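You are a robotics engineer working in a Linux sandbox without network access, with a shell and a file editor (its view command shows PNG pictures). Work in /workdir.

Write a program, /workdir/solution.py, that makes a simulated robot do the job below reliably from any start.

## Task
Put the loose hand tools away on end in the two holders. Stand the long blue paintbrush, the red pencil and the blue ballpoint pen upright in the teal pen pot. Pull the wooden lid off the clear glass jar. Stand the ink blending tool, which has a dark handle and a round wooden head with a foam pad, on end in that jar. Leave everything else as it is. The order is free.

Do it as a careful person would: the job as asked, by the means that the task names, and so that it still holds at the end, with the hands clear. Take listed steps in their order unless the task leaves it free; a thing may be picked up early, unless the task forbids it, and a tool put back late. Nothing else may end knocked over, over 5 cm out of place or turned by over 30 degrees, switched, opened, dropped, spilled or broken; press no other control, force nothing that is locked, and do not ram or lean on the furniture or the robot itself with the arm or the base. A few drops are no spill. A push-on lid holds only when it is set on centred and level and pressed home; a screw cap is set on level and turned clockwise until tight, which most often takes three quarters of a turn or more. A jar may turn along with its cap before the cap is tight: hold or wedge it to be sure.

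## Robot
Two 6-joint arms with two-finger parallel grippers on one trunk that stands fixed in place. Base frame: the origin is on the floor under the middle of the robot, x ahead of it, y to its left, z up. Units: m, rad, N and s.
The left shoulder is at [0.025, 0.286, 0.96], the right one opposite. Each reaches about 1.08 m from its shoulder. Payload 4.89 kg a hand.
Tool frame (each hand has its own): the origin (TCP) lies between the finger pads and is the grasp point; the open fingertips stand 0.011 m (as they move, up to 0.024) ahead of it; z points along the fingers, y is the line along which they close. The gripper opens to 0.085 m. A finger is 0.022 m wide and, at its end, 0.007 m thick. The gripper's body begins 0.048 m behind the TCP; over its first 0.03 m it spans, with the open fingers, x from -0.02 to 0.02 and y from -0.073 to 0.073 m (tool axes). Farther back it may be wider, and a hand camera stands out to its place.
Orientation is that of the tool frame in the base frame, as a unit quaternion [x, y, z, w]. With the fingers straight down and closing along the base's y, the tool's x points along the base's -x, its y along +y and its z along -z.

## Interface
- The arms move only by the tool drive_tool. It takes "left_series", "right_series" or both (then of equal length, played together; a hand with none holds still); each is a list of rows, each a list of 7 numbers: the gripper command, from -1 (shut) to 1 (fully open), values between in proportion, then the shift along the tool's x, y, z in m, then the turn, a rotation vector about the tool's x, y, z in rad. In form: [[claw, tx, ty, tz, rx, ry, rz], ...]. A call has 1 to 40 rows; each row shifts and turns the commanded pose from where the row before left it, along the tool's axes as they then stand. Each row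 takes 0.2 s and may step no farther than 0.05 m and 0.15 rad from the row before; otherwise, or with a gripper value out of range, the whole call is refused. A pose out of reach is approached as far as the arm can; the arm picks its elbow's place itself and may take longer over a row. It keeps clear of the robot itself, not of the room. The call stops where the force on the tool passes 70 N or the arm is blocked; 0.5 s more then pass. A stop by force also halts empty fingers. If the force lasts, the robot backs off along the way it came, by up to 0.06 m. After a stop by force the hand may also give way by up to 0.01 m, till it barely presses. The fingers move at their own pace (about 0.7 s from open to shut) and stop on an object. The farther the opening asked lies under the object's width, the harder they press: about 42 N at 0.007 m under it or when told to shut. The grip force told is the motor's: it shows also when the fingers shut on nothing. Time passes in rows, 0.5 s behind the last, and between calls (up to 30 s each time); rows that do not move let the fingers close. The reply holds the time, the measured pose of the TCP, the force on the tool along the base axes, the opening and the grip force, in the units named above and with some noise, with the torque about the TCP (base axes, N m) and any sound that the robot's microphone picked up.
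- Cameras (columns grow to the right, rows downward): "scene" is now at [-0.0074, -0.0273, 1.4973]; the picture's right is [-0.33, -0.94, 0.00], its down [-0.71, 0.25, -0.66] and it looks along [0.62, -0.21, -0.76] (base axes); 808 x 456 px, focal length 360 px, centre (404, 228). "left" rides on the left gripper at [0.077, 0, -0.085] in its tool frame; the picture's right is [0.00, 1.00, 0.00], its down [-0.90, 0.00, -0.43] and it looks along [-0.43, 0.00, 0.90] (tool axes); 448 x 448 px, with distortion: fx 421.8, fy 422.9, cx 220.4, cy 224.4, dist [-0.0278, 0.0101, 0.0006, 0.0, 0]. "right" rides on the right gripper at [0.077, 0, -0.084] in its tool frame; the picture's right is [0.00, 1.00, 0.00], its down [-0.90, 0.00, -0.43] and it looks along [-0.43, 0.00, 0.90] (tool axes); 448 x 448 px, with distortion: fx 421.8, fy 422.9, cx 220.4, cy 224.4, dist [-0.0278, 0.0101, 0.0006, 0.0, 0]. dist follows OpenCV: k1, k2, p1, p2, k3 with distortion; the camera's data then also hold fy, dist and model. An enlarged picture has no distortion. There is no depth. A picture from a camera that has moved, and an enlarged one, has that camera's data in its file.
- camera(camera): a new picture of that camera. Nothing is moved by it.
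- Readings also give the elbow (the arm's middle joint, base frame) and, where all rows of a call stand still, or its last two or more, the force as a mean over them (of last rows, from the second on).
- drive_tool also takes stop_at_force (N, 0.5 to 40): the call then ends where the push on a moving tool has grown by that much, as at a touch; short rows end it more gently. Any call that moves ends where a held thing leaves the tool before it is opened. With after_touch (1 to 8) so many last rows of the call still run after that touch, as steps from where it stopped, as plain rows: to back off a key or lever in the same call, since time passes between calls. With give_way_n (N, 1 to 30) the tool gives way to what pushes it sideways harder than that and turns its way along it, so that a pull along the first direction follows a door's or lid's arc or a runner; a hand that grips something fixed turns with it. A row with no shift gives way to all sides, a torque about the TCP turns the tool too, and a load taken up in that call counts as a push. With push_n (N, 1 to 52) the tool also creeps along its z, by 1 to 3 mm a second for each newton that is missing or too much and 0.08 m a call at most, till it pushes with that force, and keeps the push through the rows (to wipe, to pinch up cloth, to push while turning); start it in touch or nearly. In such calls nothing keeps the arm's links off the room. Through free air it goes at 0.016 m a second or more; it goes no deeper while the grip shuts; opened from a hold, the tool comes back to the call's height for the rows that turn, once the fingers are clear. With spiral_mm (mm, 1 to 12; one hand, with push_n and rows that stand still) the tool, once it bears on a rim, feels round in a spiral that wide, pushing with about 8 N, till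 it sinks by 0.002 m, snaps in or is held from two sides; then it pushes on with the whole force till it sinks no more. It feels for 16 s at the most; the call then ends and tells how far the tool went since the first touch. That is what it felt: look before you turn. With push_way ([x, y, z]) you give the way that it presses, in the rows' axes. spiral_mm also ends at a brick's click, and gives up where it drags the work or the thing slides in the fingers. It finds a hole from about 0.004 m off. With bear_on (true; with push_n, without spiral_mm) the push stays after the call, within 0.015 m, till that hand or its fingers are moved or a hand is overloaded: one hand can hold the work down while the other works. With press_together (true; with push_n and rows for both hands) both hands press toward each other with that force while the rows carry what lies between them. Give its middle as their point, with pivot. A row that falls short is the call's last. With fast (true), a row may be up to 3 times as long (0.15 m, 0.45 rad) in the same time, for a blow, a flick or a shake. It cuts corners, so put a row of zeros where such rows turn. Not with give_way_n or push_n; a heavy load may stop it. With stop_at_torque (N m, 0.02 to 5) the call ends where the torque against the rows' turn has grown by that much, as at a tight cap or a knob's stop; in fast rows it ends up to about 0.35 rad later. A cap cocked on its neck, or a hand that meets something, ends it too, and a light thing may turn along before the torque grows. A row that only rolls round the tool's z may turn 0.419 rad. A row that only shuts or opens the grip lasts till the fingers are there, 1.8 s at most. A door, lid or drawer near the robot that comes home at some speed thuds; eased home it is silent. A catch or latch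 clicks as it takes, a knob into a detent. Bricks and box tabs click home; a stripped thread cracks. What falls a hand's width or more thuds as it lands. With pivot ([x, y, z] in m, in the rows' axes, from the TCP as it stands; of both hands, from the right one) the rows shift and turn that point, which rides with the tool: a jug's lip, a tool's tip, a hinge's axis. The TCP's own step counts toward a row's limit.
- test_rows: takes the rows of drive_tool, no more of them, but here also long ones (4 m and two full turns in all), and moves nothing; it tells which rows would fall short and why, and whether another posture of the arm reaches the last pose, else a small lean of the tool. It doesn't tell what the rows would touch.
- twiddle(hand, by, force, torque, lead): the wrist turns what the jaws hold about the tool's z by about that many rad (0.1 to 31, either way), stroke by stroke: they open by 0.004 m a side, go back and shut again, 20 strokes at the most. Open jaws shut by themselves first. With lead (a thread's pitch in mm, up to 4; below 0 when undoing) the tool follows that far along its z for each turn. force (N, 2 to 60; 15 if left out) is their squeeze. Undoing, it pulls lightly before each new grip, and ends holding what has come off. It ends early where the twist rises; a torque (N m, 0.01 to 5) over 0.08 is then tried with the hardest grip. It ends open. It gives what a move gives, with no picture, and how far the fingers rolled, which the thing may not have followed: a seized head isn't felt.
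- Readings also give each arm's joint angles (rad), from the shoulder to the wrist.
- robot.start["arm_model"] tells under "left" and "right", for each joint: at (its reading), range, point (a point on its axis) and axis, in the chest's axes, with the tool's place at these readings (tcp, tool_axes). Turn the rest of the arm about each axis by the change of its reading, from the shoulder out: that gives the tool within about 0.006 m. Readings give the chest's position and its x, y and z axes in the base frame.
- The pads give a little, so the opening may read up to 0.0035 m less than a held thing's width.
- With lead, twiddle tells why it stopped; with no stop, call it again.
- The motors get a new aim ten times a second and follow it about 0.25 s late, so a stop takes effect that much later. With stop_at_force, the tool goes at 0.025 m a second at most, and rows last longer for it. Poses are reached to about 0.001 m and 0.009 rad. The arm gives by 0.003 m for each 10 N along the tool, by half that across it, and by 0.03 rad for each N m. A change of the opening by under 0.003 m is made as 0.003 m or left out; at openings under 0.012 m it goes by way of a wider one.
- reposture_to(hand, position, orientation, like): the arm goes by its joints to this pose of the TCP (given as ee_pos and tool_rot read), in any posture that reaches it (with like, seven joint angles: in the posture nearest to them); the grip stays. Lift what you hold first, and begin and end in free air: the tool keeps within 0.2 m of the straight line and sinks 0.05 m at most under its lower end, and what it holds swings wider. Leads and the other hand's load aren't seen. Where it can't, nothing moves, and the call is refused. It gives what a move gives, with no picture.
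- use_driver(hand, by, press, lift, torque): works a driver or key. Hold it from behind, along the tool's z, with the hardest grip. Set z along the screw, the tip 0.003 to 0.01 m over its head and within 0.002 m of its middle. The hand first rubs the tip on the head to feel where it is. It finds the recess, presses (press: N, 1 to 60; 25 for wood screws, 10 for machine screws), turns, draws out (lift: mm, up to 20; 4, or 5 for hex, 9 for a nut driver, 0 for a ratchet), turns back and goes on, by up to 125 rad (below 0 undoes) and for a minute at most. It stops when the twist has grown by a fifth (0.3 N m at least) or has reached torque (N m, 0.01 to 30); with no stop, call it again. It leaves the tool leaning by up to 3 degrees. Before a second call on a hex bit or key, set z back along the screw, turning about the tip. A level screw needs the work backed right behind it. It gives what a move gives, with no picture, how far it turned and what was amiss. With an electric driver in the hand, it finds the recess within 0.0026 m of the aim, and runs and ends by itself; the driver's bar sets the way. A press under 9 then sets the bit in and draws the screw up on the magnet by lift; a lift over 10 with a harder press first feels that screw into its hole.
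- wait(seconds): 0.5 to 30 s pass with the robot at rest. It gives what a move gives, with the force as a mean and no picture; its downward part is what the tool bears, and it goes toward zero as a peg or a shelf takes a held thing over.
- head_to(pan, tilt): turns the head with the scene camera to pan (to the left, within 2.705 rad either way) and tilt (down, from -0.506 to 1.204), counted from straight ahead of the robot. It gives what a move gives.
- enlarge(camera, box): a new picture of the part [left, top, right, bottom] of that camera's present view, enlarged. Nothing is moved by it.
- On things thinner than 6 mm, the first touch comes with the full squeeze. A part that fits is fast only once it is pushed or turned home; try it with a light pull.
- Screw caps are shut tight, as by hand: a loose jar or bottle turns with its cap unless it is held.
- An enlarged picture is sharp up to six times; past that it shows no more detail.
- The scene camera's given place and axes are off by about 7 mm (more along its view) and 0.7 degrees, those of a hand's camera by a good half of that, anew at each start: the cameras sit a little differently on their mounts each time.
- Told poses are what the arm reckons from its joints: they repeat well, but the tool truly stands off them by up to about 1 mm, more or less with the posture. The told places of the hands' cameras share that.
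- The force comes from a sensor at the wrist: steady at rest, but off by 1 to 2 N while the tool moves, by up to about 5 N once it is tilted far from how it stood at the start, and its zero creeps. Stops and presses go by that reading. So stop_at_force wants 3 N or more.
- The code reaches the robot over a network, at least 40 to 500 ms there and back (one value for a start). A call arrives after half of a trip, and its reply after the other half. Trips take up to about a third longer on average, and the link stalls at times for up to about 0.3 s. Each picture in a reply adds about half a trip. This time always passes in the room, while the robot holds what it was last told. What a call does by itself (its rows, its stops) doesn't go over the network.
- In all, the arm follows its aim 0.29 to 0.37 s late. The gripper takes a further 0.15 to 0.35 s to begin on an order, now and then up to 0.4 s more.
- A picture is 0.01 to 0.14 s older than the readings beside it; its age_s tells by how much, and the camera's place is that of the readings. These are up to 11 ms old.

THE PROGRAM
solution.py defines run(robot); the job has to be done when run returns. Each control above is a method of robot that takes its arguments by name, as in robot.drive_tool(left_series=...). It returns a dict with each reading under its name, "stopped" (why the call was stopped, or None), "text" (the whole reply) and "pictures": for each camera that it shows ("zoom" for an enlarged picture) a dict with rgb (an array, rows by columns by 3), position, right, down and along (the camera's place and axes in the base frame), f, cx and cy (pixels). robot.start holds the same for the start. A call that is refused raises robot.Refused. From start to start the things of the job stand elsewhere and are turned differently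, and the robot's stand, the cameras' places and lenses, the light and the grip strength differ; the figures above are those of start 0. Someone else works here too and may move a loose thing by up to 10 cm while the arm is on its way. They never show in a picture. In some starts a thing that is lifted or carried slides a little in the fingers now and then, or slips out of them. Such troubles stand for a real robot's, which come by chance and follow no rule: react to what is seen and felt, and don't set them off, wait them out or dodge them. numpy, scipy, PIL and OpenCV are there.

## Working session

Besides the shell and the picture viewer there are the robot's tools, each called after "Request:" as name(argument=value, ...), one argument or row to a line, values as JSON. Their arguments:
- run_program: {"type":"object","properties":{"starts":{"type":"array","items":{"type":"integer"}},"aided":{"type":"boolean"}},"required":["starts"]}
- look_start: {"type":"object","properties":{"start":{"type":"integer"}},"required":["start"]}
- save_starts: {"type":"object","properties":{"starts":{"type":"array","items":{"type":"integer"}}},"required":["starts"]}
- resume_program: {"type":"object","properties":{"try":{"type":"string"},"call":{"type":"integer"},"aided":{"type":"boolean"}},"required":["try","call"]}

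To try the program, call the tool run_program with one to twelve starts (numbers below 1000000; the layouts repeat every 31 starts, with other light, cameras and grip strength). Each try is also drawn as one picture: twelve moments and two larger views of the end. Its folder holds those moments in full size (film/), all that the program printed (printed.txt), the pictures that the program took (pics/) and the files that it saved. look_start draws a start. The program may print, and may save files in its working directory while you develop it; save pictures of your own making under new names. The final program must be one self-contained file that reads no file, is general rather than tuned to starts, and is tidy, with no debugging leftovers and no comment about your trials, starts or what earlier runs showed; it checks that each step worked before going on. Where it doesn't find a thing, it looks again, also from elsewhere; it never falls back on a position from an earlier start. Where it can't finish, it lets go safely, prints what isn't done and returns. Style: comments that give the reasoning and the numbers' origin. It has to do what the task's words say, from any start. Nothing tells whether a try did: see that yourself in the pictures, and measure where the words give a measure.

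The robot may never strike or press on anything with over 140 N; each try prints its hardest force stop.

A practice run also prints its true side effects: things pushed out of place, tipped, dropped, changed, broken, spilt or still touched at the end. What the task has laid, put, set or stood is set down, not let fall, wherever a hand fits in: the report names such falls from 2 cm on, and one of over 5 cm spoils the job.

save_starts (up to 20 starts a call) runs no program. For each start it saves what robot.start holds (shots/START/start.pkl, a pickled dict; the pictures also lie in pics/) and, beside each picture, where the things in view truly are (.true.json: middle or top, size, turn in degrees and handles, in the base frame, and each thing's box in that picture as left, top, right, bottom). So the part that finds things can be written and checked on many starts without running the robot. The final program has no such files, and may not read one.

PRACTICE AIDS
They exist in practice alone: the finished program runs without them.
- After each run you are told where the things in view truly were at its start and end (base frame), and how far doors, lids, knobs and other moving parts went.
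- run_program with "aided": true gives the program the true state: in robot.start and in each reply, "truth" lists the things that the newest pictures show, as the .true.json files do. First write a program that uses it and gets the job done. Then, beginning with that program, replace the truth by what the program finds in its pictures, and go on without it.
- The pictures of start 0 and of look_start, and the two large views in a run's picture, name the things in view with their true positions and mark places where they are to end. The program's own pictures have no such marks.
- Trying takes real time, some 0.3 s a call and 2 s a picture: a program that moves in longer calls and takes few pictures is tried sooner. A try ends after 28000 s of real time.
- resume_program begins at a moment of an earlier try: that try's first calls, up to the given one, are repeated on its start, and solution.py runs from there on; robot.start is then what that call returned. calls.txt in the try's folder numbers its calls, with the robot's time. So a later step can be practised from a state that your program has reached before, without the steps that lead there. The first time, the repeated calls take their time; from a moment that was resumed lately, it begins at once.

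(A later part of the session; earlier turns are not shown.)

```bash
cd /workdir && cat src/70_job.py
```

```text
# ---------------------------------------------------------------------------------------------
# The job.
# ---------------------------------------------------------------------------------------------

class Job:
    """Surveys the table, does the next step that is still open, and so on until none is left."""

    MOST_TRIES = 7          # of one step
    DIRECT_COST = 2.2       # a direct grip that costs more is weighed against putting the tool down on the way

    def __init__(self, robot):
        self.room = Room()
        self.rig = Rig(robot, self.room)
        self.planner = Planner(self.rig)
        self.eyes = Eyes(self.rig, self.planner)
        self.held = {}              # by hand: the tool in it and its line in the hand's frame
        self.jar_home = None        # where the jar stood, as long as it has been carried off
        self.checked = False        # whether both holders were looked at since the last step

    # ----- Small moves

    def set_down(self, hand, pose, window):
        """Lower the hand until it touches, which has to be within a window round this pose."""
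        touched = self.rig.feel(hand, shifted(pose, -window * UP), 2 * window)
        early = self.rig.pose(hand)[2, 3] - pose[2, 3]
        if not touched or early > window:
            raise Trouble(f"the {hand} hand met {'something too soon' if touched else 'nothing'} on its way down")

    def expect_grip(self, hand, width, what):
        """The pads give by up to 0.0035 m, and a tapered thing is gripped a little off its place."""
        if abs(self.rig.width(hand) - width) > min(0.006, 0.7 * width):
            raise Trouble(f"the {what} is not in the {hand} hand")

    def release(self, hand, opening):
        self.rig.grip(hand, opening)
        self.rig.load[hand] = EMPTY
        self.held.pop(hand, None)

    def hold(self, hand, tool, held):
        self.held[hand] = tool, held
        self.rig.load[hand] = tool.spheres(held)

    # ----- The jar

    def enclose(self, hand, pose, run):
        """Slide the open fingers over the jar along their length, and grip.

        They clear it by only 0.0025 m a side. If one touches, the hand tries a little to the side.
        """
        for aside in (0, 0.002, -0.002, 0.004, -0.004):
            goal = shifted(pose, aside * pose[:3, 1])
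            self.rig.glide(hand, backed(goal, run))
            if not self.rig.feel(hand, goal, run):
                self.rig.grip(hand, 0)
                self.expect_grip(hand, 2 * CAN_RADIUS, "jar")
                return
            self.rig.glide(hand, backed(goal, run))
        raise Trouble(f"the {hand} hand did not get round the jar")

    def take_jar(self, hand, grip):
        """Grip the jar or its lid from above. Returns the wrist's force from before."""
        planned = self.room.cans["jar"].centre
        self.rig.asked[hand] = FULL_OPENING
        self.rig.travel(hand, backed(grip, 0.085))
        seen = self.eyes.spot_can([self.eyes.snap(hand)], "jar", planned, 0.03)
        if seen is None or flat_distance(seen, planned) > 0.015:
            raise Trouble("the jar is not where it was")
        shift = seen - planned
        empty = self.rig.force(hand)
        self.enclose(hand, shifted(grip, shift), 0.032 if self.room.jar_is_open() else 0.023)
        return empty

    def carry_jar(self, hand, way):
        """Carry the gripped jar low along a way and stand it at its end."""
        start, can = self.rig.pose(hand), self.room.cans["jar"]
        stations = [shifted(start, point - can.centre + LIFT * UP) for point in [can.centre, *way[1:]]]
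        try:
            self.rig.glide(hand, stations[0], 0.1)
            path = np.concatenate([straight(a, b) for a, b in zip(stations, stations[1:])])
            if self.rig.follow(hand, path, 0.35):
                raise Trouble("carrying the jar was stopped")
            self.set_down(hand, shifted(stations[-1], -LIFT * UP), LIFT - 0.002)
            self.expect_grip(hand, 2 * CAN_RADIUS, "jar")
        finally:
            self.room.put_can("jar", can.centre + self.rig.pose(hand)[:3, 3] - start[:3, 3], can.bore < 0)

    def open_jar(self):
        rig, room = self.rig, self.room
        self.eyes.inspect("jar")
        self.rig.park_both()
        if room.jar_is_open():
            return
        plan = self.planner.opening()
        if plan is None:
            raise Trouble("the hands cannot both get at the jar")
        top, side = plan.top_hand, OTHER[plan.top_hand]
        empty = self.take_jar(top, plan.grip)
        if len(plan.way) > 1:
            if self.jar_home is None:
                self.jar_home = room.cans["jar"].centre
            self.carry_jar(top, plan.way)
        centre = room.cans["jar"].centre
        side_grip = shifted(plan.side, centre - plan.way[-1])
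        rig.asked[side] = FULL_OPENING
        rig.travel(side, backed(side_grip, SIDE_RUN))
        self.enclose(side, side_grip, 0.045)

        grip = rig.pose(top)
        self.eyes.lid_pulled = True
        rig.glide(top, shifted(grip, PULL * UP), 0.08)
        self.expect_grip(top, 2 * CAN_RADIUS, "lid")
        self.release(side, FULL_OPENING)
        rig.glide(side, backed(rig.pose(side), SIDE_RUN))
        # The lid weighs 0.5 N, and 3.3 N with the jar hanging from it.
        if empty[2] - rig.force(top)[2] > 1.9:
            raise Trouble("the lid did not come off")
        room.put_can("jar", centre)
        rig.park(side)
        self.lay_lid(top, grip, plan.way)

    def lay_lid(self, hand, grip, way):
        """`grip` is the pose in which the hand held the lid on the jar. The jar's way back stays free."""
        rig, centre = self.rig, self.room.cans["jar"].centre
        middle = centre + (HEIGHT["closed jar"] - HEIGHT["lid"] / 2) * UP
        ring = to_local(grip, middle + (CAN_RADIUS - HEIGHT["lid"] / 2) * heading(circle(8)))
        rig.load[hand] = np.column_stack([ring, np.full(len(ring), HEIGHT["lid"] / 2)])
        home = [] if self.jar_home is None else [self.jar_home]
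        rest = self.planner.lid_rest(hand, grip, centre, home + way + [centre])
        if rest is None:
            raise Trouble("there is no place for the lid")
        rig.travel(hand, shifted(rest, 0.06 * UP), 0.5)
        self.set_down(hand, rest, 0.012)
        self.expect_grip(hand, 2 * CAN_RADIUS, "lid")
        self.room.put_can("lid", to_base(rig.pose(hand), ring.mean(0)))
        self.release(hand, FULL_OPENING)
        rig.glide(hand, backed(rig.pose(hand), 0.05))

    def return_jar(self):
        self.eyes.inspect("jar")
        self.rig.park_both()
        if flat_distance(self.room.cans["jar"].centre, self.jar_home) > 0.02:
            plan = self.planner.jar_move(self.room.cans["jar"].centre, self.jar_home)
            if plan is None:
                raise Trouble("there is no way back for the jar")
            hand, grip, way = plan
            self.take_jar(hand, grip)
            self.carry_jar(hand, way)
            self.release(hand, FULL_OPENING)
            self.rig.glide(hand, backed(self.rig.pose(hand), 0.06))
        self.jar_home = None

    # ----- The tools

    def pick(self, grip, line):
        """Take a tool from the table and lift it. Returns its line in the hand's frame."""
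        rig, hand, tool = self.rig, grip.hand, grip.tool
        opening, width = working_opening(tool, grip.along), 2 * tool.radius(grip.along)
        rig.asked[hand] = opening
        rig.travel(hand, shifted(pick_pose(grip, line), HOVER * UP))
        line, score = find_again(self.eyes.snap(hand), tool, line)
        if score < LEAST_PART_FIT:
            raise Trouble(f"the {tool.name} is not where it was")
        pose = pick_pose(grip, line)
        rig.glide(hand, shifted(pose, (HOVER - 0.01) * UP))
        if stands(line):
            if rig.feel(hand, pose, 0.005):
                raise Trouble(f"the fingers met something at the {tool.name}")
        else:
            # The table is felt for. The fingers then rise by as much as they grow in closing, and 0.001 m.
            rise = (tip_ahead(width) - tip_ahead(opening)) * np.cos(grip.tilt) + 0.001
            self.set_down(hand, shifted(pose, -rise * UP), 0.005)
            lift = rig.pose(hand)[2, 3] + rise - pose[2, 3]
            rig.glide(hand, shifted(pose, max(lift, 0) * UP), 0.1)
        rig.grip(hand, 0)
        self.expect_grip(hand, width, tool.name)
        held = line_to_local(pose, line)
        self.hold(hand, tool, held)
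        del self.room.tools[tool.name]
        rig.glide(hand, shifted(pose, HOVER * UP), 0.2)
        self.expect_grip(hand, width, tool.name)
        return held

    def lay(self, hand, pose):
        """Put the held tool on the table in this pose."""
        rig, (tool, held) = self.rig, self.held[hand]
        rig.travel(hand, shifted(pose, HOVER * UP), 0.5)
        self.set_down(hand, pose, 0.015)
        rig.glide(hand, shifted(rig.pose(hand), 0.0005 * UP), 0.1)
        self.room.tools[tool.name] = tool, line_to_base(pose, held)
        self.release(hand, rig.width(hand) + 0.024)
        rig.glide(hand, shifted(rig.pose(hand), HOVER * UP), 0.2)

    def insert(self, hand):
        """Stand the held tool in its holder."""
        rig, (tool, held) = self.rig, self.held[hand]
        width = rig.width(hand)
        plan = self.planner.insertion(hand, tool, held, rig.pose(hand))
        # The tool may slide on the way, or the holder be moved: look until a look changes little.
        for _ in range(4):
            if not np.isfinite(plan.cost):
                raise Trouble(f"the {tool.name} cannot be brought into the {tool.holder}")
            rig.travel(hand, plan.above, 0.5)
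            held = self.eyes.watch(hand, tool, held)
            self.hold(hand, tool, held)
            plan = self.planner.insertion(hand, tool, held, rig.pose(hand), plan.choice)
            if np.isfinite(plan.cost) and len(straight(rig.pose(hand), plan.above)) < 5:
                break
        else:
            raise Trouble(f"the {tool.name} did not settle over the {tool.holder}")
        rig.glide(hand, plan.above)
        try:
            self.set_down(hand, plan.down, 0.012)
            self.expect_grip(hand, width, tool.name)
        except Trouble:
            rig.line(hand, plan.above, 0.2)
            raise
        shift = (rig.pose(hand)[2, 3] - plan.down[2, 3] + 0.0005) * UP
        rig.glide(hand, shifted(plan.leaned, shift), 0.15)
        self.room.tools[tool.name] = tool, line_to_base(plan.leaned, held)
        self.release(hand, release_opening(tool))
        rig.glide(hand, shifted(plan.away, shift), 0.15)

    def put_away(self, tool):
        """Take a tool to its holder, or first to where it can be gripped for that."""
        self.eyes.inspect(tool.name)
        self.rig.park_both()
        line = self.room.tools[tool.name][1]
        cost, grip, end_line = self.planner.direct(tool, line)
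        if cost > self.DIRECT_COST:
            relay = self.planner.relay(tool, line)
            if relay.cost + 0.7 < cost:
                self.pick(relay.grip, line)
                self.lay(relay.grip.hand, relay.pose)
                return
        if grip is None:
            raise Trouble(f"no hand can take the {tool.name}")
        self.pick(grip, end_line)
        self.insert(grip.hand)
        self.rig.park(grip.hand)
        self.eyes.check_holder(tool.holder)

    # ----- The whole

    def let_go(self, hand):
        """Put down what a hand still holds, open it and draw it clear."""
        rig = self.rig
        if rig.asked[hand] == 0 and rig.width(hand) > 0.002:
            if hand in self.held:
                rig.park(OTHER[hand])
                pose = self.planner.laying(hand, *self.held[hand])
                if pose is not None:
                    try:
                        return self.lay(hand, pose)
                    except Trouble:
                        pass
            pose = rig.pose(hand)
            rig.feel(hand, shifted(pose, (TABLE - pose[2, 3]) * UP), 0.0)
        if rig.asked[hand] == 0:
            self.release(hand, min(rig.width(hand) + 0.012, FULL_OPENING))
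        return rig.draw_clear(hand)

    def check(self):
        for holder in ("jar", "pot"):
            self.eyes.check_holder(holder)
        self.checked = True

    def open_steps(self):
        """What is left to do, in the best order: a description, an action and whether it can be done now."""
        room, steps = self.room, []
        if self.eyes.head_shift is None:
            steps.append(("calibrate the cameras", self.eyes.align, True))
        if not room.jar_is_open():
            steps.append(("pull the lid off the jar", self.open_jar, True))
        if self.jar_home is not None:
            steps.append(("put the jar back in its place", self.return_jar, True))
        for tool in TOOLS:
            if tool.name not in room.inside(tool.holder):
                ready = room.jar_is_open() if tool.holder == "jar" else "pot" in room.cans
                steps.append((f"stand the {tool.name} in the {tool.holder}",
                              functools.partial(self.put_away, tool), ready))
        if not self.checked:
            steps.append(("take a last look at the holders", self.check, not steps))
        return steps

    def work(self):
        tries, failures = Counter(), Counter()
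        while failures["survey the table"] < self.MOST_TRIES:
            name = "survey the table"
            try:
                self.rig.park_both()
                self.eyes.survey()
                steps = [step for step in self.open_steps() if step[2] and tries[step[0]] < self.MOST_TRIES]
                if not steps:
                    break
                # A step that keeps failing waits for the others, which may clear its way.
                name, action, _ = min(steps, key=lambda step: failures[step[0]] // 3)
                tries[name] += 1
                self.planner.whim, self.checked = 0.3 * failures[name], False
                action()
            except (Trouble, self.rig.robot.Refused) as trouble:
                print(f"Could not {name}: {trouble}")
                failures[name] += 1
                for hand in HANDS:
                    try:
                        self.let_go(hand)
                    except (Trouble, self.rig.robot.Refused) as more:
                        print(f"Could not free the {hand} hand: {more}")
        left = [name for name, _, _ in self.open_steps()]
        print("Not done: " + "; ".join(left) if left else "The job is done.")


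def run(robot):
    Job(robot).work()
```

```bash
cd /workdir && cat src/60_eyes.py
```

```text
# ---------------------------------------------------------------------------------------------
# Looking. The head surveys the table; the hands' cameras measure what is about to be touched.
# ---------------------------------------------------------------------------------------------

# How each can is seen, and the least score that counts. The thresholds, here and for the tools,
# lie midway between the fits of the real things and the best fits anywhere else on the table.
CAN_FITS = {
    "pot": (lambda picture, centres: can_fit(picture, centres, TEAL, 0, HEIGHT["pot"]), 0.42),
    "closed jar": (lambda picture, centres: can_fit(picture, centres, LID_WOOD, HEIGHT["jar"],
                                                    HEIGHT["closed jar"]), 0.48),
    "lid": (lambda picture, centres: can_fit(picture, centres, LID_WOOD, HEIGHT["lid"] - LID_RIM,
                                             HEIGHT["lid"]), 0.45),
    "jar": (glass_fit, 0.36)}
LEAST_TOOL_FIT = 0.55
LEAST_PART_FIT = 0.4        # for a tool that is partly hidden, by the fingers or by its holder

TABLE_MIDDLE, TABLE_REACH = np.array([0.8, -0.12, TABLE]), np.array([0.3, 0.68, 0])
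TOOL_NAMED = {tool.name: tool for tool in TOOLS}


def corners(centre, reach, height):
    return centre + np.array(list(itertools.product((-reach, reach), (-reach, reach), (0, height))))


class Eyes:
    """Takes the pictures and keeps the room up to date."""

    def __init__(self, rig, planner):
        self.rig, self.planner, self.robot, self.room = rig, planner, rig.robot, rig.room
        self.mount = {}                 # the measured shift and turn of each hand's camera (tool axes)
        self.head = None                # the scene camera's geometry
        self.head_shift = None          # the measured error in its place
        self.lid_pulled = False         # until then, the jar is found by its lid

    def snap(self, hand):
        shift, turn = self.mount.get(hand, np.zeros((2, 3))) @ self.rig.pose(hand)[:3, :3].T
        return Picture(self.robot.camera(camera=hand)["pictures"][hand], shift, turn)

    def zoom(self, points):
        """An enlarged picture from the head that shows these points."""
        if self.head is None:
            self.rig.reading = self.robot.head_to(pan=-0.1, tilt=0.8)
            self.head = Camera(self.robot.camera(camera="scene")["pictures"]["scene"])
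        pixels, size = self.head.project(points), self.head.size
        half = size / 2 * np.clip(np.max(np.ptp(pixels, axis=0) / size), 1 / 6, 1)
        middle = np.clip((pixels.min(0) + pixels.max(0)) / 2, half, size - half)
        box = [int(value) for value in (*(middle - half), *(middle + half))]
        data = self.robot.enlarge(camera="scene", box=box)["pictures"]["zoom"]
        return Picture(data) if self.head_shift is None else Picture(data, self.head_shift)

    # ----- Reading pictures

    def fit_can(self, pictures, kind, near, reach):
        """The centre of a can within reach of a point, or None."""
        fit, least = CAN_FITS[kind]
        # The outlines of pot and lid would pass for that of the glass.
        taken = [can.centre for name, can in self.room.cans.items() if kind == "jar" and name != "jar"]

        def score(picture, centres):
            return fit(picture, centres) * np.prod([flat_distance(centres, other) > 0.075 for other in taken], 0)

        centre, best = max((find_centre(picture, score, near - reach, near + reach) for picture in pictures),
                           key=lambda entry: entry[1])
        return centre if best >= least else None

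    def spot_can(self, pictures, name, near, reach):
        """Like fit_can; for the jar it also notes whether the lid is on."""
        if name == "jar" and self.lid_pulled and "lid" not in self.room.cans:
            self.lid_pulled = self.fit_can(pictures, "closed jar", self.room.cans["jar"].centre, 0.015) is None
        closed = name == "jar" and not self.lid_pulled
        centre = self.fit_can(pictures, "closed jar" if closed else name, near, reach)
        if centre is not None:
            self.room.put_can(name, centre, closed)
        return centre

    def spot_tools(self, pictures, near, reach):
        """The lines of the tools that are loose within reach of a point, by name.

        Three of them are blue. The surest fit goes first and claims its pixels.
        """
        def claim(tool, line):
            for picture in pictures:
                picture.erase(tool, line)

        def best_fit(tool):
            finders = [find_lying] + [find_standing] * (tool.holder == "jar")
            return max((find(picture, tool, near - reach, near + reach) for picture in pictures for find in finders),
                       key=lambda entry: entry[1])

        placed = self.room.inside("pot") + self.room.inside("jar")
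        for name in placed:
            claim(*self.room.tools[name])
        fits, found = {tool: best_fit(tool) for tool in TOOLS if tool.name not in placed}, {}
        while fits:
            tool = max(fits, key=lambda tool: fits[tool][1])
            line, score = fits.pop(tool)
            if score < LEAST_TOOL_FIT:
                break
            found[tool.name] = line
            claim(tool, line)
            for other, (other_line, _) in fits.items():
                if other_line is not None and flat_distance(other.middle(other_line), tool.middle(line)) < 0.15:
                    fits[other] = best_fit(other)
        return found

    def spot(self, picture, name, near, reach):
        """Find a thing within reach of a point and enter it in the room. Returns its middle, or None."""
        if name not in TOOL_NAMED:
            return None if self.spot_can([picture], name, near, reach) is None else self.middle(name)
        line = self.spot_tools([picture], near, reach).get(name)
        if line is None:
            return None
        self.room.tools[name] = TOOL_NAMED[name], line
        return self.middle(name)

    def middle(self, name):
        if name in self.room.tools:
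            tool, line = self.room.tools[name]
            return tool.middle(line)
        if name in self.room.cans:
            return self.room.cans[name].centre + 0.75 * self.room.cans[name].height * UP
        return None

    # ----- From the head

    def measure_strip(self, picture):
        """Find the table's front edge, and where the bare wood behind it ends."""
        grid = table_grid((0.45, -0.4), (1.1, 0.1), 0.002)
        # Against the top, the floor is 0.35 as light and the table's front face 0.7.
        first = int(np.argmax(np.median(picture.sample(picture.light[None], 0, grid), 1) > 0.85))
        self.room.edge = grid[first, 0, 0]
        covered = np.mean(picture.sample(picture.wood[None], 0, grid), 1) < 0.4
        covered[:first + 60] = False
        self.room.back = grid[np.argmax(covered) if covered.any() else -1, 0, 0] - 0.015

    def survey(self):
        """Look the whole table over. The arms have to be parked."""
        tiles = [self.zoom(corners(TABLE_MIDDLE + [0, side * 0.38, 0], 0.3, 0.0)) for side in (-1, 0, 1)]
        self.measure_strip(tiles[1])
        for name in ("pot", "jar", "lid"):
            known = self.room.cans.get(name)
            if name == "lid" and not self.lid_pulled:
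                continue
            if known is None or self.spot_can(tiles, name, known.centre, 0.02) is None:
                self.spot_can(tiles, name, TABLE_MIDDLE, TABLE_REACH)
            elif flat_distance(self.room.cans[name].centre, known.centre) < 0.012:
                self.room.put_can(name, known.centre, name == "jar" and not self.lid_pulled)    # measured better
        for name, line in self.spot_tools(tiles, TABLE_MIDDLE, TABLE_REACH).items():
            self.room.tools[name] = TOOL_NAMED[name], line

    def align(self):
        """Calibrate both hands' cameras, and the head's against them by the place of the pot."""
        for hand in HANDS:
            if hand not in self.mount:
                self.calibrate(hand)
                self.rig.park(hand)
        before = self.room.cans.get("pot")
        self.inspect("pot")
        self.rig.park_both()
        centre = self.room.cans["pot"].centre
        after = self.fit_can([self.zoom(corners(centre, 0.2, 0.1))], "pot", centre, 0.06)
        if after is None or before is None or flat_distance(after, before.centre) > 0.01:
            raise Trouble("the pot did not stay in its place")
        self.head_shift = centre - after
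        self.room.cans = {"pot": self.room.cans["pot"]}

    # ----- From the hands

    def aim(self, hands, points, distances, slants, ignore=(), extra=None):
        """Bring one of these hands to where its camera shows the points. Returns which, or None."""
        options = [(*self.planner.viewpoint(hand, points, distances, slants, ignore, extra), hand) for hand in hands]
        _, pose, hand = min(options, key=lambda option: option[0])
        if pose is None:
            return None
        if OTHER[hand] in hands:
            self.rig.park(OTHER[hand])
        self.rig.asked[hand] = FULL_OPENING
        self.rig.travel(hand, pose)
        return hand

    def calibrate(self, hand):
        """Measure how a hand's camera sits, from six looks all round a bare part of the table."""
        spots = self.room.spots(0.02)
        cans = [can.centre for can in self.room.cans.values()]
        apart = np.min([flat_distance(spots, centre) for centre in cans] + [np.full(len(spots), 0.2)], 0)
        handy = np.array([self.room.edge + 0.14, 0.7 * self.rig.arms[hand].base[1]])
        spot = spots[np.argmax(2 * apart - flat_distance(spots, handy))]
        grid = table_grid((self.room.edge + 0.02, spot[1] - 0.22), (self.room.back, spot[1] + 0.22), 0.001)
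        views = []
        for index, azimuth in enumerate(circle(6) + 0.5):
            if self.aim([hand], corners(spot, 0.05, 0.02), [(0.27, 0.4)[index % 2]], (SQUINT, 0.6),
                        extra=lambda sights: -3 * unit(sights[:, :2]) @ heading(azimuth)[:2]):
                picture = self.snap(hand)
                # The jar and its lid have the wood's colour too, but do not lie in its plane.
                rays = (picture.position - grid) / (picture.position[2] - TABLE)
                clear = [flat_distance(grid + height * rays, centre) > 0.075
                         for centre in cans for height in (0, 0.055, 0.11)]
                views.append((picture, self.rig.pose(hand)[:3, :3], np.all(clear, 0).astype(np.float32)))
        mount, agreement = find_mount(views, grid) if len(views) > 2 else (None, 0)
        if agreement < 0.3:
            raise Trouble(f"the {hand} camera's views of the table do not agree")
        self.mount[hand] = mount

    def inspect(self, name, hands=HANDS):
        """Measure a thing from close by. If it is not where it was, search the table for it."""
        known = self.middle(name)
        sweep = list(table_grid((self.room.edge + 0.12, -0.62), (self.room.edge + 0.5, 0.5), 0.26).reshape(-1, 3))
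        sweep.sort(key=lambda point: flat_distance(point, TABLE_MIDDLE if known is None else known))
        for _ in range(16):
            if known is not None:
                tool, line = self.room.tools.get(name, (None, None))
                points = tool.points(line) if tool else corners(on_table(known), 0.03, HEIGHT["pot"])
                distance = 0.16 + 0.75 * tool.length if tool else 0.27
                # A standing tool shows its colours only from the side.
                slants = (0.8, 1.0) if tool and stands(line) else (SQUINT, 0.15, 0.6, 0.85)
                hand = self.aim(hands, points, (distance, distance + 0.08), slants, [name] + self.room.inside(name))
                near = known
            elif sweep:
                near = sweep.pop(0)
                hand = self.aim(hands, corners(near, 0.1, 0.02), (0.42, 0.5), (0.15, SQUINT, 0.6, 0.85))
            else:
                break
            close = known is not None
            known = self.spot(self.snap(hand), name, near, 0.2) if hand else None
            if close and known is not None and flat_distance(known, near) < 0.04:
                return
        self.room.tools.pop(name, None)
        raise Trouble(f"the {name} was not found")

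    def sides(self, hands, points, distances, ignore, extra=None):
        """Pictures of these points from the side: from the hands, each from a new direction, and the head."""
        used = []

        def cost(sights):
            repeats = sum(np.clip(1 - angle_between(sights, sight), 0, 1) for sight in used)
            return 3 * repeats + (extra(sights) if extra else 0)

        for _ in range(3):
            hand = self.aim(hands, points, distances, (0.9, 1.1, 1.3), ignore, cost)
            if hand:
                picture = self.snap(hand)
                used.append(points.mean(0) - picture.position)
                yield picture
        yield self.zoom(np.vstack([points - 0.1, points + 0.1]))

    def watch(self, hand, tool, held):
        """Find the holder, and the tool that a hand holds over it. Returns its line in that hand's frame."""
        pose, holder = self.rig.pose(hand), self.room.cans[tool.holder]
        if tool.holder == "jar":
            pictures = [self.snap(hand)]        # the tool hangs along the fingers, in this camera's view
        else:
            # A rod swings between the pads, which shows only from the side that they close along.
            rod = tool.point(line_to_base(pose, held), np.linspace(0, tool.grip - 0.03, 8))
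            points = np.vstack([rod, corners(holder.centre, 0.025, holder.height)])
            pictures = self.sides([OTHER[hand]], points, (0.42, 0.5), ["pot"] + self.room.inside("pot"),
                                  lambda sights: 3 * (1 - np.abs(sights @ pose[:3, 1])))
        for picture in pictures:
            if self.spot_can([picture], tool.holder, holder.centre, 0.12) is None:
                continue
            if tool.holder == "pot" and flat_distance(self.room.cans["pot"].centre, holder.centre) < 0.008:
                self.room.put_can("pot", holder.centre)         # it was measured better from above
            for name in self.room.inside(tool.holder):
                picture.erase(*self.room.tools[name])
            seen, score = find_held(picture, tool, pose, held)
            if score >= LEAST_PART_FIT:
                return seen
        raise Trouble(f"the {tool.name} and the {tool.holder} were not both seen")

    def check_holder(self, holder, hands=HANDS):
        """See that the tools entered as standing in a holder do, and strike out those that do not."""
        doubted = sorted(self.room.inside(holder), key=lambda name: -TOOL_NAMED[name].length)
        if not doubted:
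            return
        centre = self.room.cans[holder].centre
        points = np.vstack([corners(centre, 0.025, HEIGHT[holder])]
                           + [tool.points(line) for tool, line in map(self.room.tools.get, doubted)])
        for picture in self.sides(hands, points, (0.34, 0.42), [holder] + doubted):
            for name in sorted(self.room.inside(holder), key=lambda name: -TOOL_NAMED[name].length):
                tool, expected = self.room.tools[name]
                line, score = find_upright(picture, tool, centre, expected)
                if score >= LEAST_PART_FIT:
                    picture.erase(tool, line)
                    if name in doubted:
                        self.room.tools[name] = tool, line
                        doubted.remove(name)
            if not doubted:
                return
        for name in doubted:
            del self.room.tools[name]
        raise Trouble(f"the {' and the '.join(doubted)} was not seen in the {holder}")
```

```bash
cd /workdir && cat src/40_vision.py
```

```text
# ---------------------------------------------------------------------------------------------
# Vision. Things are found by laying their known shapes into a picture and scoring the fit.
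# ---------------------------------------------------------------------------------------------

def ramp(value, low, high):
    return np.clip((value - low) / (high - low), 0, 1)


def climb(score, start, steps, rounds=14):
    """The peak of a score near a start, by ever finer grids. Returns the place and its score."""
    place, steps = np.array(start, float), np.array(steps, float)
    grid = np.array(list(itertools.product((0, -1, 1, -2, 2), repeat=len(place))))
    for _ in range(rounds):
        scores = score(place + grid * steps)
        best = np.argmax(scores)
        place += grid[best] * steps
        if np.abs(grid[best]).max() < 2:
            steps *= 0.7
    return place, float(scores[best])


class Camera:
    """The geometry of a picture without distortion."""

    def __init__(self, data, shift=(0, 0, 0), turn=(0, 0, 0)):
        """`shift` and `turn` (base axes) correct the place and the axes that the picture tells."""
        self.position = np.add(data["position"], shift)
        self.axes = Rotation.from_rotvec(turn).apply(unit([data["right"], data["down"], data["along"]]))
        self.f, self.centre = data["f"], np.array([data["cx"], data["cy"]])
        self.size = np.array(data["rgb"].shape[1::-1])

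    def project(self, points):
        local = (points - self.position) @ self.axes.T
        return self.f * local[..., :2] / np.maximum(local[..., 2:], 1e-3) + self.centre

    def shows(self, points):
        pixels = self.project(points)
        return np.all((pixels >= 1) & (pixels < self.size - 1), -1)

    def pixel_size(self, points):
        return np.linalg.norm(points - self.position, axis=-1) / self.f


class Picture(Camera):
    """A picture, split into layers that tell from 0 to 1 how well each pixel has a colour."""

    def __init__(self, data, shift=(0, 0, 0), turn=(0, 0, 0)):
        super().__init__(data, shift, turn)
        rgb = np.ascontiguousarray(data["rgb"])
        if data.get("dist") is not None:
            ideal = np.array([[self.f, 0, self.centre[0]], [0, self.f, self.centre[1]], [0, 0, 1]])
            lens = ideal.copy()
            lens[1, 1] = data.get("fy", self.f)
            rgb = cv2.undistort(rgb, lens, np.array(data["dist"], float), None, ideal)
        self.rgb = cv2.GaussianBlur(rgb.astype(np.float32), (0, 0), 0.7)
        r, g, b = np.moveaxis(self.rgb, -1, 0)

        def over(first, second):
            return (first - second) / (first + second + 20)     # 20 calms the grain in the dark

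        # The table's wood is about (190, 145, 86). It sets the scale of brightness, and its hue
        # is the mark for the lid's. Glare adds white, which leaves this hue as it is.
        hue = cv2.GaussianBlur(g - b, (0, 0), 1) / np.maximum(cv2.GaussianBlur(r - b, (0, 0), 1), 10)
        wood = (over(r, b) > 0.2) & (hue > 0.4) & (hue < 0.8) & (r > 110)
        wood_hue, wood_red = (np.median(hue[wood]), np.median(r[wood])) if wood.sum() > 500 else (0.58, 190)
        self.light = self.rgb.max(-1) / wood_red
        saturation = np.ptp(self.rgb, axis=-1) / (self.rgb.max(-1) + 10)
        blue = ramp(over(b, r), -0.02, 0.12) * ramp(over(b, g), 0.0, 0.08)
        dark = ramp(self.light, 0.55, 0.35)
        self.layers = np.stack([
            blue,
            ramp(over(r, g), 0.2, 0.3) * ramp(hue, 0.42, 0.3),
            dark,
            ramp(saturation, 0.42, 0.25),
            ramp(over(g, r), 0.02, 0.1) * ramp(over(b, g), 0.1, 0.05) * ramp(g / wood_red, 0.68, 0.55),
            ramp(hue - wood_hue, 0.015, 0.05) * ramp(hue - wood_hue, 0.2, 0.15) * ramp(over(r, b), 0.15, 0.22),
            np.maximum(blue, dark)])        # the ink tool's handle looks black where it mirrors the wood
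        self.wood = wood

    def sample(self, stack, layer, points):
        """The values at these points in space, each from its layer of a stack; 0 out of view."""
        pixels = np.rint(self.project(points)).astype(int)
        inside = np.clip(pixels, 0, self.size - 1)
        return stack[layer, inside[..., 1], inside[..., 0]] * np.all(inside == pixels, -1)

    def erase(self, tool, line):
        """Take a tool's colour out of the picture, so that no other tool is found there."""
        ends = tool.points(line, 2)
        width = (2 * tool.girth + 0.005) / self.pixel_size(ends[1])
        first, last = np.clip(self.project(ends), -9999, 9999).astype(int).tolist()
        for layer in (tool.colour, NAVY):
            cv2.line(self.layers[layer], first, last, 0, int(np.clip(width, 1, 200)))

    def ridges(self):
        """For 12 directions of the normal, how much a thin line there stands out, from 0 to 1.

        Each direction is scaled by its own surroundings, so the wood's grain counts for little.
        """
        image = np.log(self.rgb[..., 1] + self.rgb[..., 2] + 20)
        xx, xy, yy = (ndimage.gaussian_filter(image, 1.1, order=order) for order in ((0, 2), (1, 1), (2, 0)))
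        stack = []
        for angle in np.arange(12) * np.pi / 12:
            c, s = np.cos(angle), np.sin(angle)
            bend = np.abs(c * c * xx + 2 * c * s * xy + s * s * yy)
            cross = np.abs(s * s * xx - 2 * c * s * xy + c * c * yy)
            usual = np.exp(cv2.GaussianBlur(np.log(bend + 3e-4), (0, 0), 14))
            stack.append(cv2.GaussianBlur(ramp((bend - cross) / usual, 0.5, 4).astype(np.float32), (0, 0), 1))
        return np.stack(stack)


def rod_stencil(tool, spacing):
    """Each band of colour on the rod's near side and not beside it; the main colour nowhere else."""
    for along in np.arange(spacing / 2 - 0.012, tool.length + 0.012, spacing):
        radius = tool.radius(along)
        layer, weight = next((band[2:] for band in tool.bands if band[0] <= along < band[1]), (None, 0))
        if layer != tool.colour:
            yield along, radius, 0, 0, tool.colour, -1
        for side in (-1, 1) if weight else ():
            yield along, 0.87 * radius, 0.5 * side * radius, 0, layer, weight / 2
            yield along, 0, side * (radius + 0.0025), 0, layer, -weight / 2


def ink_stencil(tool):
    """The round bulb, the neck, and the dark edge of the foam under the light head, from any side."""
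    bulb = tool.radius(tool.grip)
    for angle in circle(12):
        across, up = np.sin(angle), np.cos(angle)
        yield tool.grip, 0, (bulb - 0.002) * across, (bulb - 0.002) * up, NAVY, 0.6
        yield tool.grip, 0, bulb / 2 * across, bulb / 2 * up, BLUE, 0.3
        if up > -0.6:
            yield tool.grip, 0, (bulb + 0.003) * across, (bulb + 0.003) * up, NAVY, -1
    for along, side in itertools.product(np.arange(0.036, 0.057, 0.004), (-1, 1)):
        yield along, 0, side * (tool.radius(along) - 0.002), 0, NAVY, 0.5
        yield along, 0, side * (tool.radius(along) + 0.003), 0, NAVY, -0.5
    for angle in np.linspace(-0.9, 0.9, 7):
        toward, aside = tool.girth * np.cos(angle), tool.girth * np.sin(angle)
        for along, weight in ((0.002, 0.7), (0.0045, 0.7), (0.013, -0.7), (0.02, -0.7)):
            yield along, toward, aside, 0, DARK, weight


@functools.cache
def stencil(tool, spacing):
    """Test points round a tool, each with the layer that it is read from and its weight.

    A point is given by its distances along the tool, out toward the camera, sideways, and square
    to the line of sight toward the tool's top.
    """
    rows = np.array(list(ink_stencil(tool) if tool is INK else rod_stencil(tool, spacing)))
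    return rows[:, :4], rows[:, 4].astype(int), rows[:, 5]


def tool_fit(picture, tool, lines, spacing=0.002, part=(-1, 1)):
    """How well the tool is seen on each of these lines; 1 is a perfect match.

    Only the `part` between two distances from its foot counts. What lies outside the picture
    counts a little against a line, so that a whole view beats a glimpse.
    """
    places, layer, weight = stencil(tool, spacing)
    weight = weight * (places[:, 0] > part[0]) * (places[:, 0] < part[1])
    foot, axis = np.broadcast_arrays(lines.foot, lines.axis)
    sight = unit(picture.position - tool.middle(lines))
    side = unit(np.cross(axis, sight))
    points = foot[..., None, :] + places @ np.stack([axis, np.cross(side, axis), side, np.cross(sight, side)], -2)
    wanted = np.maximum(weight, 0)
    in_view = picture.shows(points) @ wanted
    return picture.sample(picture.layers, layer, points) @ weight / (0.7 * in_view + 0.3 * wanted.sum())


def find_lying(picture, tool, low, high):
    """The best line for a tool that lies between two corners of the table, and its score."""
    points = table_grid(low, high, 0.003).reshape(-1, 3) + tool.girth * UP
    seeds = points[picture.sample(picture.layers, tool.colour, points) > 0.5]
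    if not len(seeds):
        return None, 0.0
    seeds = seeds[::len(seeds) // 600 + 1]

    # First the direction in which the colour runs on from each seed, as a narrow streak.
    yaws = np.arange(60) * np.pi / 60
    streak = np.linspace(-0.024, 0.024, 9)[:, None, None] * heading(yaws)
    beside = (tool.girth + 0.003) * heading(yaws + np.pi / 2)
    strength = sum(weight * picture.sample(picture.layers, tool.colour,
                                           seeds[:, None, None] + streak + side * beside).mean(1)
                   for side, weight in ((0, 1), (-1, -0.5), (1, -0.5)))
    picked = []
    for index in np.argsort(-strength.max(1)):
        if len(picked) < 20 and all(flat_distance(seeds[index], seeds[other]) > 0.015 for other in picked):
            picked.append(index)

    # Then the whole tool along each such streak, either way round.
    def score(places, spacing=0.002):
        return tool_fit(picture, tool, tool.lying(on_table(places), places[..., 2]), spacing)

    tries = []
    for index in picked:
        yaw = yaws[np.argmax(strength[index])] + np.add.outer([0, np.pi], [-0.04, 0, 0.04]).reshape(-1, 1)
        middles = seeds[index] + (tool.length / 2 - np.arange(*tool.bands[0][:2], 0.005))[:, None] * heading(yaw)
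        middles[..., 2] = yaw
        for places in middles.reshape(2, -1, 3):
            scores = score(places, 0.006)
            tries.append((scores.max(), places[np.argmax(scores)]))
    tries.sort(key=lambda entry: -entry[0])
    place, best = max((climb(score, place, (0.0015, 0.0015, 0.015)) for _, place in tries[:4]),
                      key=lambda entry: entry[1])
    return tool.lying(on_table(place), place[2]), best


def silhouette(picture, centres, bottom, top, count=40, radius=CAN_RADIUS):
    """Points on the outline of upright cans as the camera sees it, and the outward direction of each.

    `bottom` and `top` are heights over the table.
    """
    sight = picture.position - centres
    reach = np.linalg.norm(sight[..., :2], axis=-1, keepdims=True)
    facing, half = np.arctan2(sight[..., 1:2], sight[..., :1]), np.arccos(np.minimum(radius / reach, 1))
    share = np.linspace(-1, 1, count // 2)
    near, far, ends = facing + half * share, facing + np.pi + (np.pi - half) * share, np.ones(count // 5)
    angles = np.concatenate([near, far, facing + half * ends, facing - half * ends], -1)
    upward = np.linspace(bottom, top, len(ends))
    heights = np.concatenate([np.full(len(share), bottom), np.full(len(share), top), upward, upward])
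    outward = heading(angles)
    return centres[..., None, :] + radius * outward + heights[:, None] * UP, outward


def can_fit(picture, centres, layer, bottom, top, radius=CAN_RADIUS):
    """How well a colour fills the outline of an upright can and ends there."""
    points, outward = silhouette(picture, centres, bottom, top, radius=radius)
    core = centres[..., None, :] + (bottom + top) / 2 * UP
    blur = 4 * picture.pixel_size(core)[..., None]          # an edge is about four pixels wide
    weighted = ((points - blur * outward, 0.3), (points - blur / 2 * outward, 0.3), ((points + core) / 2, 0.4),
                (points + blur / 2 * outward, -0.5), (points + blur * outward, -0.5))
    return sum(weight * picture.sample(picture.layers, layer, where).mean(-1) for where, weight in weighted)


def glass_fit(picture, centres):
    """How well thin lines follow the sides, the base and the rim of the clear jar.

    The darkest lines are those of the inner wall. The sides cross the grain and count double.
    """
    outline, outward = silhouette(picture, centres, 0.003, HEIGHT["jar"] - 0.005, 50, BORE)
    ring = np.broadcast_to(heading(np.arange(40) * np.pi / 20), centres.shape[:-1] + (40, 3))
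    rim = centres[..., None, :] + (CAN_RADIUS + BORE) / 2 * ring + HEIGHT["jar"] * UP
    points = np.concatenate([outline[..., :25, :], rim, outline[..., 50:, :]], -2)
    way = np.concatenate([np.cross(UP, outward[..., :25, :]), np.cross(UP, ring), 0 * outward[..., 50:, :] + UP], -2)
    step = picture.project(points + 0.001 * way) - picture.project(points)
    direction = np.rint(np.arctan2(step[..., 0], -step[..., 1]) * 12 / np.pi).astype(int) % 12
    weight = 1 + way[..., 2]
    return dot(picture.sample(picture.ridges, direction, points), weight) / weight.sum(-1)


def find_centre(picture, fit, low, high, step=0.004):
    """The point between two corners of the table at which a fit is best, and its score."""
    grid = table_grid(low, high, step)
    scores = np.zeros(grid.shape[:2])
    for row, centres, seen in zip(scores, grid, picture.shows(grid + 0.05 * UP)):
        row[seen] = fit(picture, centres[seen])
    peaks = np.flatnonzero(scores == ndimage.maximum_filter(scores, 7))
    peaks = peaks[np.argsort(-scores.ravel()[peaks])[:3]]
    place, best = max((climb(lambda places: fit(picture, on_table(places)), start[:2], (step / 3, step / 3), 10)
                       for start in grid.reshape(-1, 3)[peaks]), key=lambda entry: entry[1])
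    return on_table(place), best


def find_standing(picture, tool, low, high):
    """The best line for a tool that stands on the table between two corners, and its score."""
    foot, best = find_centre(picture, lambda picture, feet: tool_fit(picture, tool, Line(feet, UP), 0.004), low, high)
    return Line(foot, UP), best


def find_again(picture, tool, line):
    """The line of a tool that is expected on this one, from a view of part of it, and its score."""
    if stands(line):
        return find_standing(picture, tool, line.foot - 0.012, line.foot + 0.012)
    middle, yaw = tool.middle(line), azimuth_of(line.axis)

    def lines(places):
        return tool.lying(middle + places[..., :1] * heading(yaw + np.pi / 2), yaw + places[..., 1])

    places = np.stack(combinations(np.arange(-0.012, 0.0121, 0.002), np.arange(-0.09, 0.1, 0.03)), -1)
    start = places[np.argmax(tool_fit(picture, tool, lines(places)))]
    place, best = climb(lambda places: tool_fit(picture, tool, lines(places)), start, (0.001, 0.01), 8)
    return lines(place), best


def find_held(picture, tool, pose, expected):
    """The line of a held tool in the hand's frame, and its score.

    Between the flat pads it can only slide along them and swing about their closing direction.
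    """
    grip = dot(tip_ahead(0) * UP - expected.foot, expected.axis)
    across = np.cross([0, 1, 0], expected.axis)

    def local(places):
        slide, shift, swing = np.moveaxis(places[..., None], -2, 0)
        axis = np.cos(swing) * expected.axis + np.sin(swing) * across
        return Line(tool.point(expected, grip) + shift * across - (grip + slide) * axis, axis)

    def score(places, spacing=0.002):
        fit = tool_fit(picture, tool, line_to_base(pose, local(places)), spacing, (-1, grip - 0.012))
        return fit - 2 * np.abs(places[..., 0]) - 2 * np.abs(places[..., 1])    # small slides are likelier

    places = np.array(list(itertools.product(np.arange(-0.04, 0.041, 0.005), np.arange(-0.009, 0.01, 0.003),
                                             np.arange(-0.7, 0.7, 0.025))))
    place, best = climb(score, places[np.argmax(score(places, 0.006))], (0.002, 0.0015, 0.01))
    return local(place), best


def find_upright(picture, tool, centre, expected=None):
    """The line of a tool that stands in the holder at this centre, and its score."""
    height = HEIGHT[tool.holder]
    part = (height, 1) if tool.holder == "pot" else (-1, 1)      # the pot hides the lower part

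    def lines(places):
        foot = on_table(centre[:2] + places[..., :2]) + FLOOR * UP
        return Line(foot, unit(on_table(centre[:2] + places[..., 2:]) + height * UP - foot))

    def score(places, spacing=0.002):
        found = lines(places)
        out = np.maximum(np.linalg.norm(places[..., :2], axis=-1), np.linalg.norm(places[..., 2:], axis=-1))
        fit = tool_fit(picture, tool, found, spacing, part) - 30 * np.maximum(out - BORE, 0)
        # One view leaves the depth open; of equal fits, take the one nearest to how it was left.
        axis = UP if expected is None else expected.axis
        return fit - 0.1 * angle_between(found.axis, axis)

    feet, tops = (np.arange(-0.036, 0.037, step) for step in (0.009, 0.004))
    places = np.array(list(itertools.product(feet, feet, tops, tops)))
    places = places[np.maximum(np.hypot(*places.T[:2]), np.hypot(*places.T[2:])) < BORE + 0.002]
    place, best = climb(score, places[np.argmax(score(places, 0.006))], (0.003, 0.003, 0.0015, 0.0015), 8)
    return lines(place), best


def grain(picture, grid, seen, fine):
    """The wood's grain on a grid of the table at even contrast, and where there is wood to be seen."""
    pixels = picture.project(grid).astype(np.float32)
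    wood = cv2.erode(picture.wood.astype(np.float32), np.ones((7, 7)), borderValue=0)
    seen = seen * cv2.remap(wood, pixels, None, cv2.INTER_NEAREST)
    shade = cv2.remap(np.log(picture.rgb[..., 1:].sum(-1) + 10), pixels, None, cv2.INTER_LINEAR)

    def mean(image, blur):
        return cv2.GaussianBlur(image * seen, (0, 0), blur) / (cv2.GaussianBlur(seen, (0, 0), blur) + 1e-4)

    band = mean(shade, fine) - mean(shade, 4 * fine)
    return np.dstack([band / np.sqrt(mean(band ** 2, 12) + 1e-5), seen])


def find_mount(views, grid):
    """How a hand's camera sits: the shift and the turn (tool axes) that bring the table's grain
    into line in all views, and how well it then agrees, from 0 to 1.

    Each view is a picture, the hand's rotation and a mask of the grid, whose step is 0.001 m.
    """
    told_error = np.array([[0.004], [0.007]])       # m and rad; the unknowns are in these units
    points = grid[::2, ::2]

    def laid_over(unknowns, grains):
        layers = []
        for (picture, rotation, _), image in zip(views, grains):
            shift, turn = (unknowns.reshape(2, 3) * told_error) @ rotation.T
            rays = (points - picture.position - shift) @ Rotation.from_rotvec(turn).as_matrix()
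            told = picture.position + rays * (TABLE - picture.position[2]) / rays[..., 2:]
            cells = ((told - grid[0, 0]) / 0.001)[..., [1, 0]].astype(np.float32)
            layers.append(cv2.remap(image, cells, None, cv2.INTER_LINEAR))
        values, seen = np.moveaxis(layers, -1, 0)
        return values, seen > 0.99

    def agreement(unknowns, grains):
        values, seen = laid_over(unknowns, grains)
        values, pairs = values * seen, np.sum(seen.sum(0) ** 2) - seen.sum()
        return (np.sum(values.sum(0) ** 2) - np.sum(values ** 2)) / (pairs + 1000)

    def differences(unknowns, grains, seen):
        values = laid_over(unknowns, grains)[0]
        # The unknowns themselves are added, to keep near 0 what the views leave open.
        return np.append((values - (values * seen).sum(0) / np.maximum(seen.sum(0), 1))[seen], 4 * unknowns)

    coarse, fine = ([grain(picture, grid, mask, blur) for picture, _, mask in views] for blur in (3, 1.2))
    starts = [np.array([x, y, 0, 0, 0, 0]) for x, y in itertools.product(np.linspace(-3, 3, 9), repeat=2)]
    unknowns = max(starts, key=lambda start: agreement(start, coarse))
    for grains in [coarse] * 5 + [fine] * 7:                    # steps of Gauss and Newton
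        seen = laid_over(unknowns, grains)[1]
        slopes = [(differences(unknowns + step, grains, seen) - differences(unknowns - step, grains, seen)) / 0.1
                  for step in 0.05 * np.eye(6)]
        unknowns = unknowns - np.linalg.lstsq(np.transpose(slopes), differences(unknowns, grains, seen))[0]
    return unknowns.reshape(2, 3) * told_error, agreement(unknowns, fine)
```

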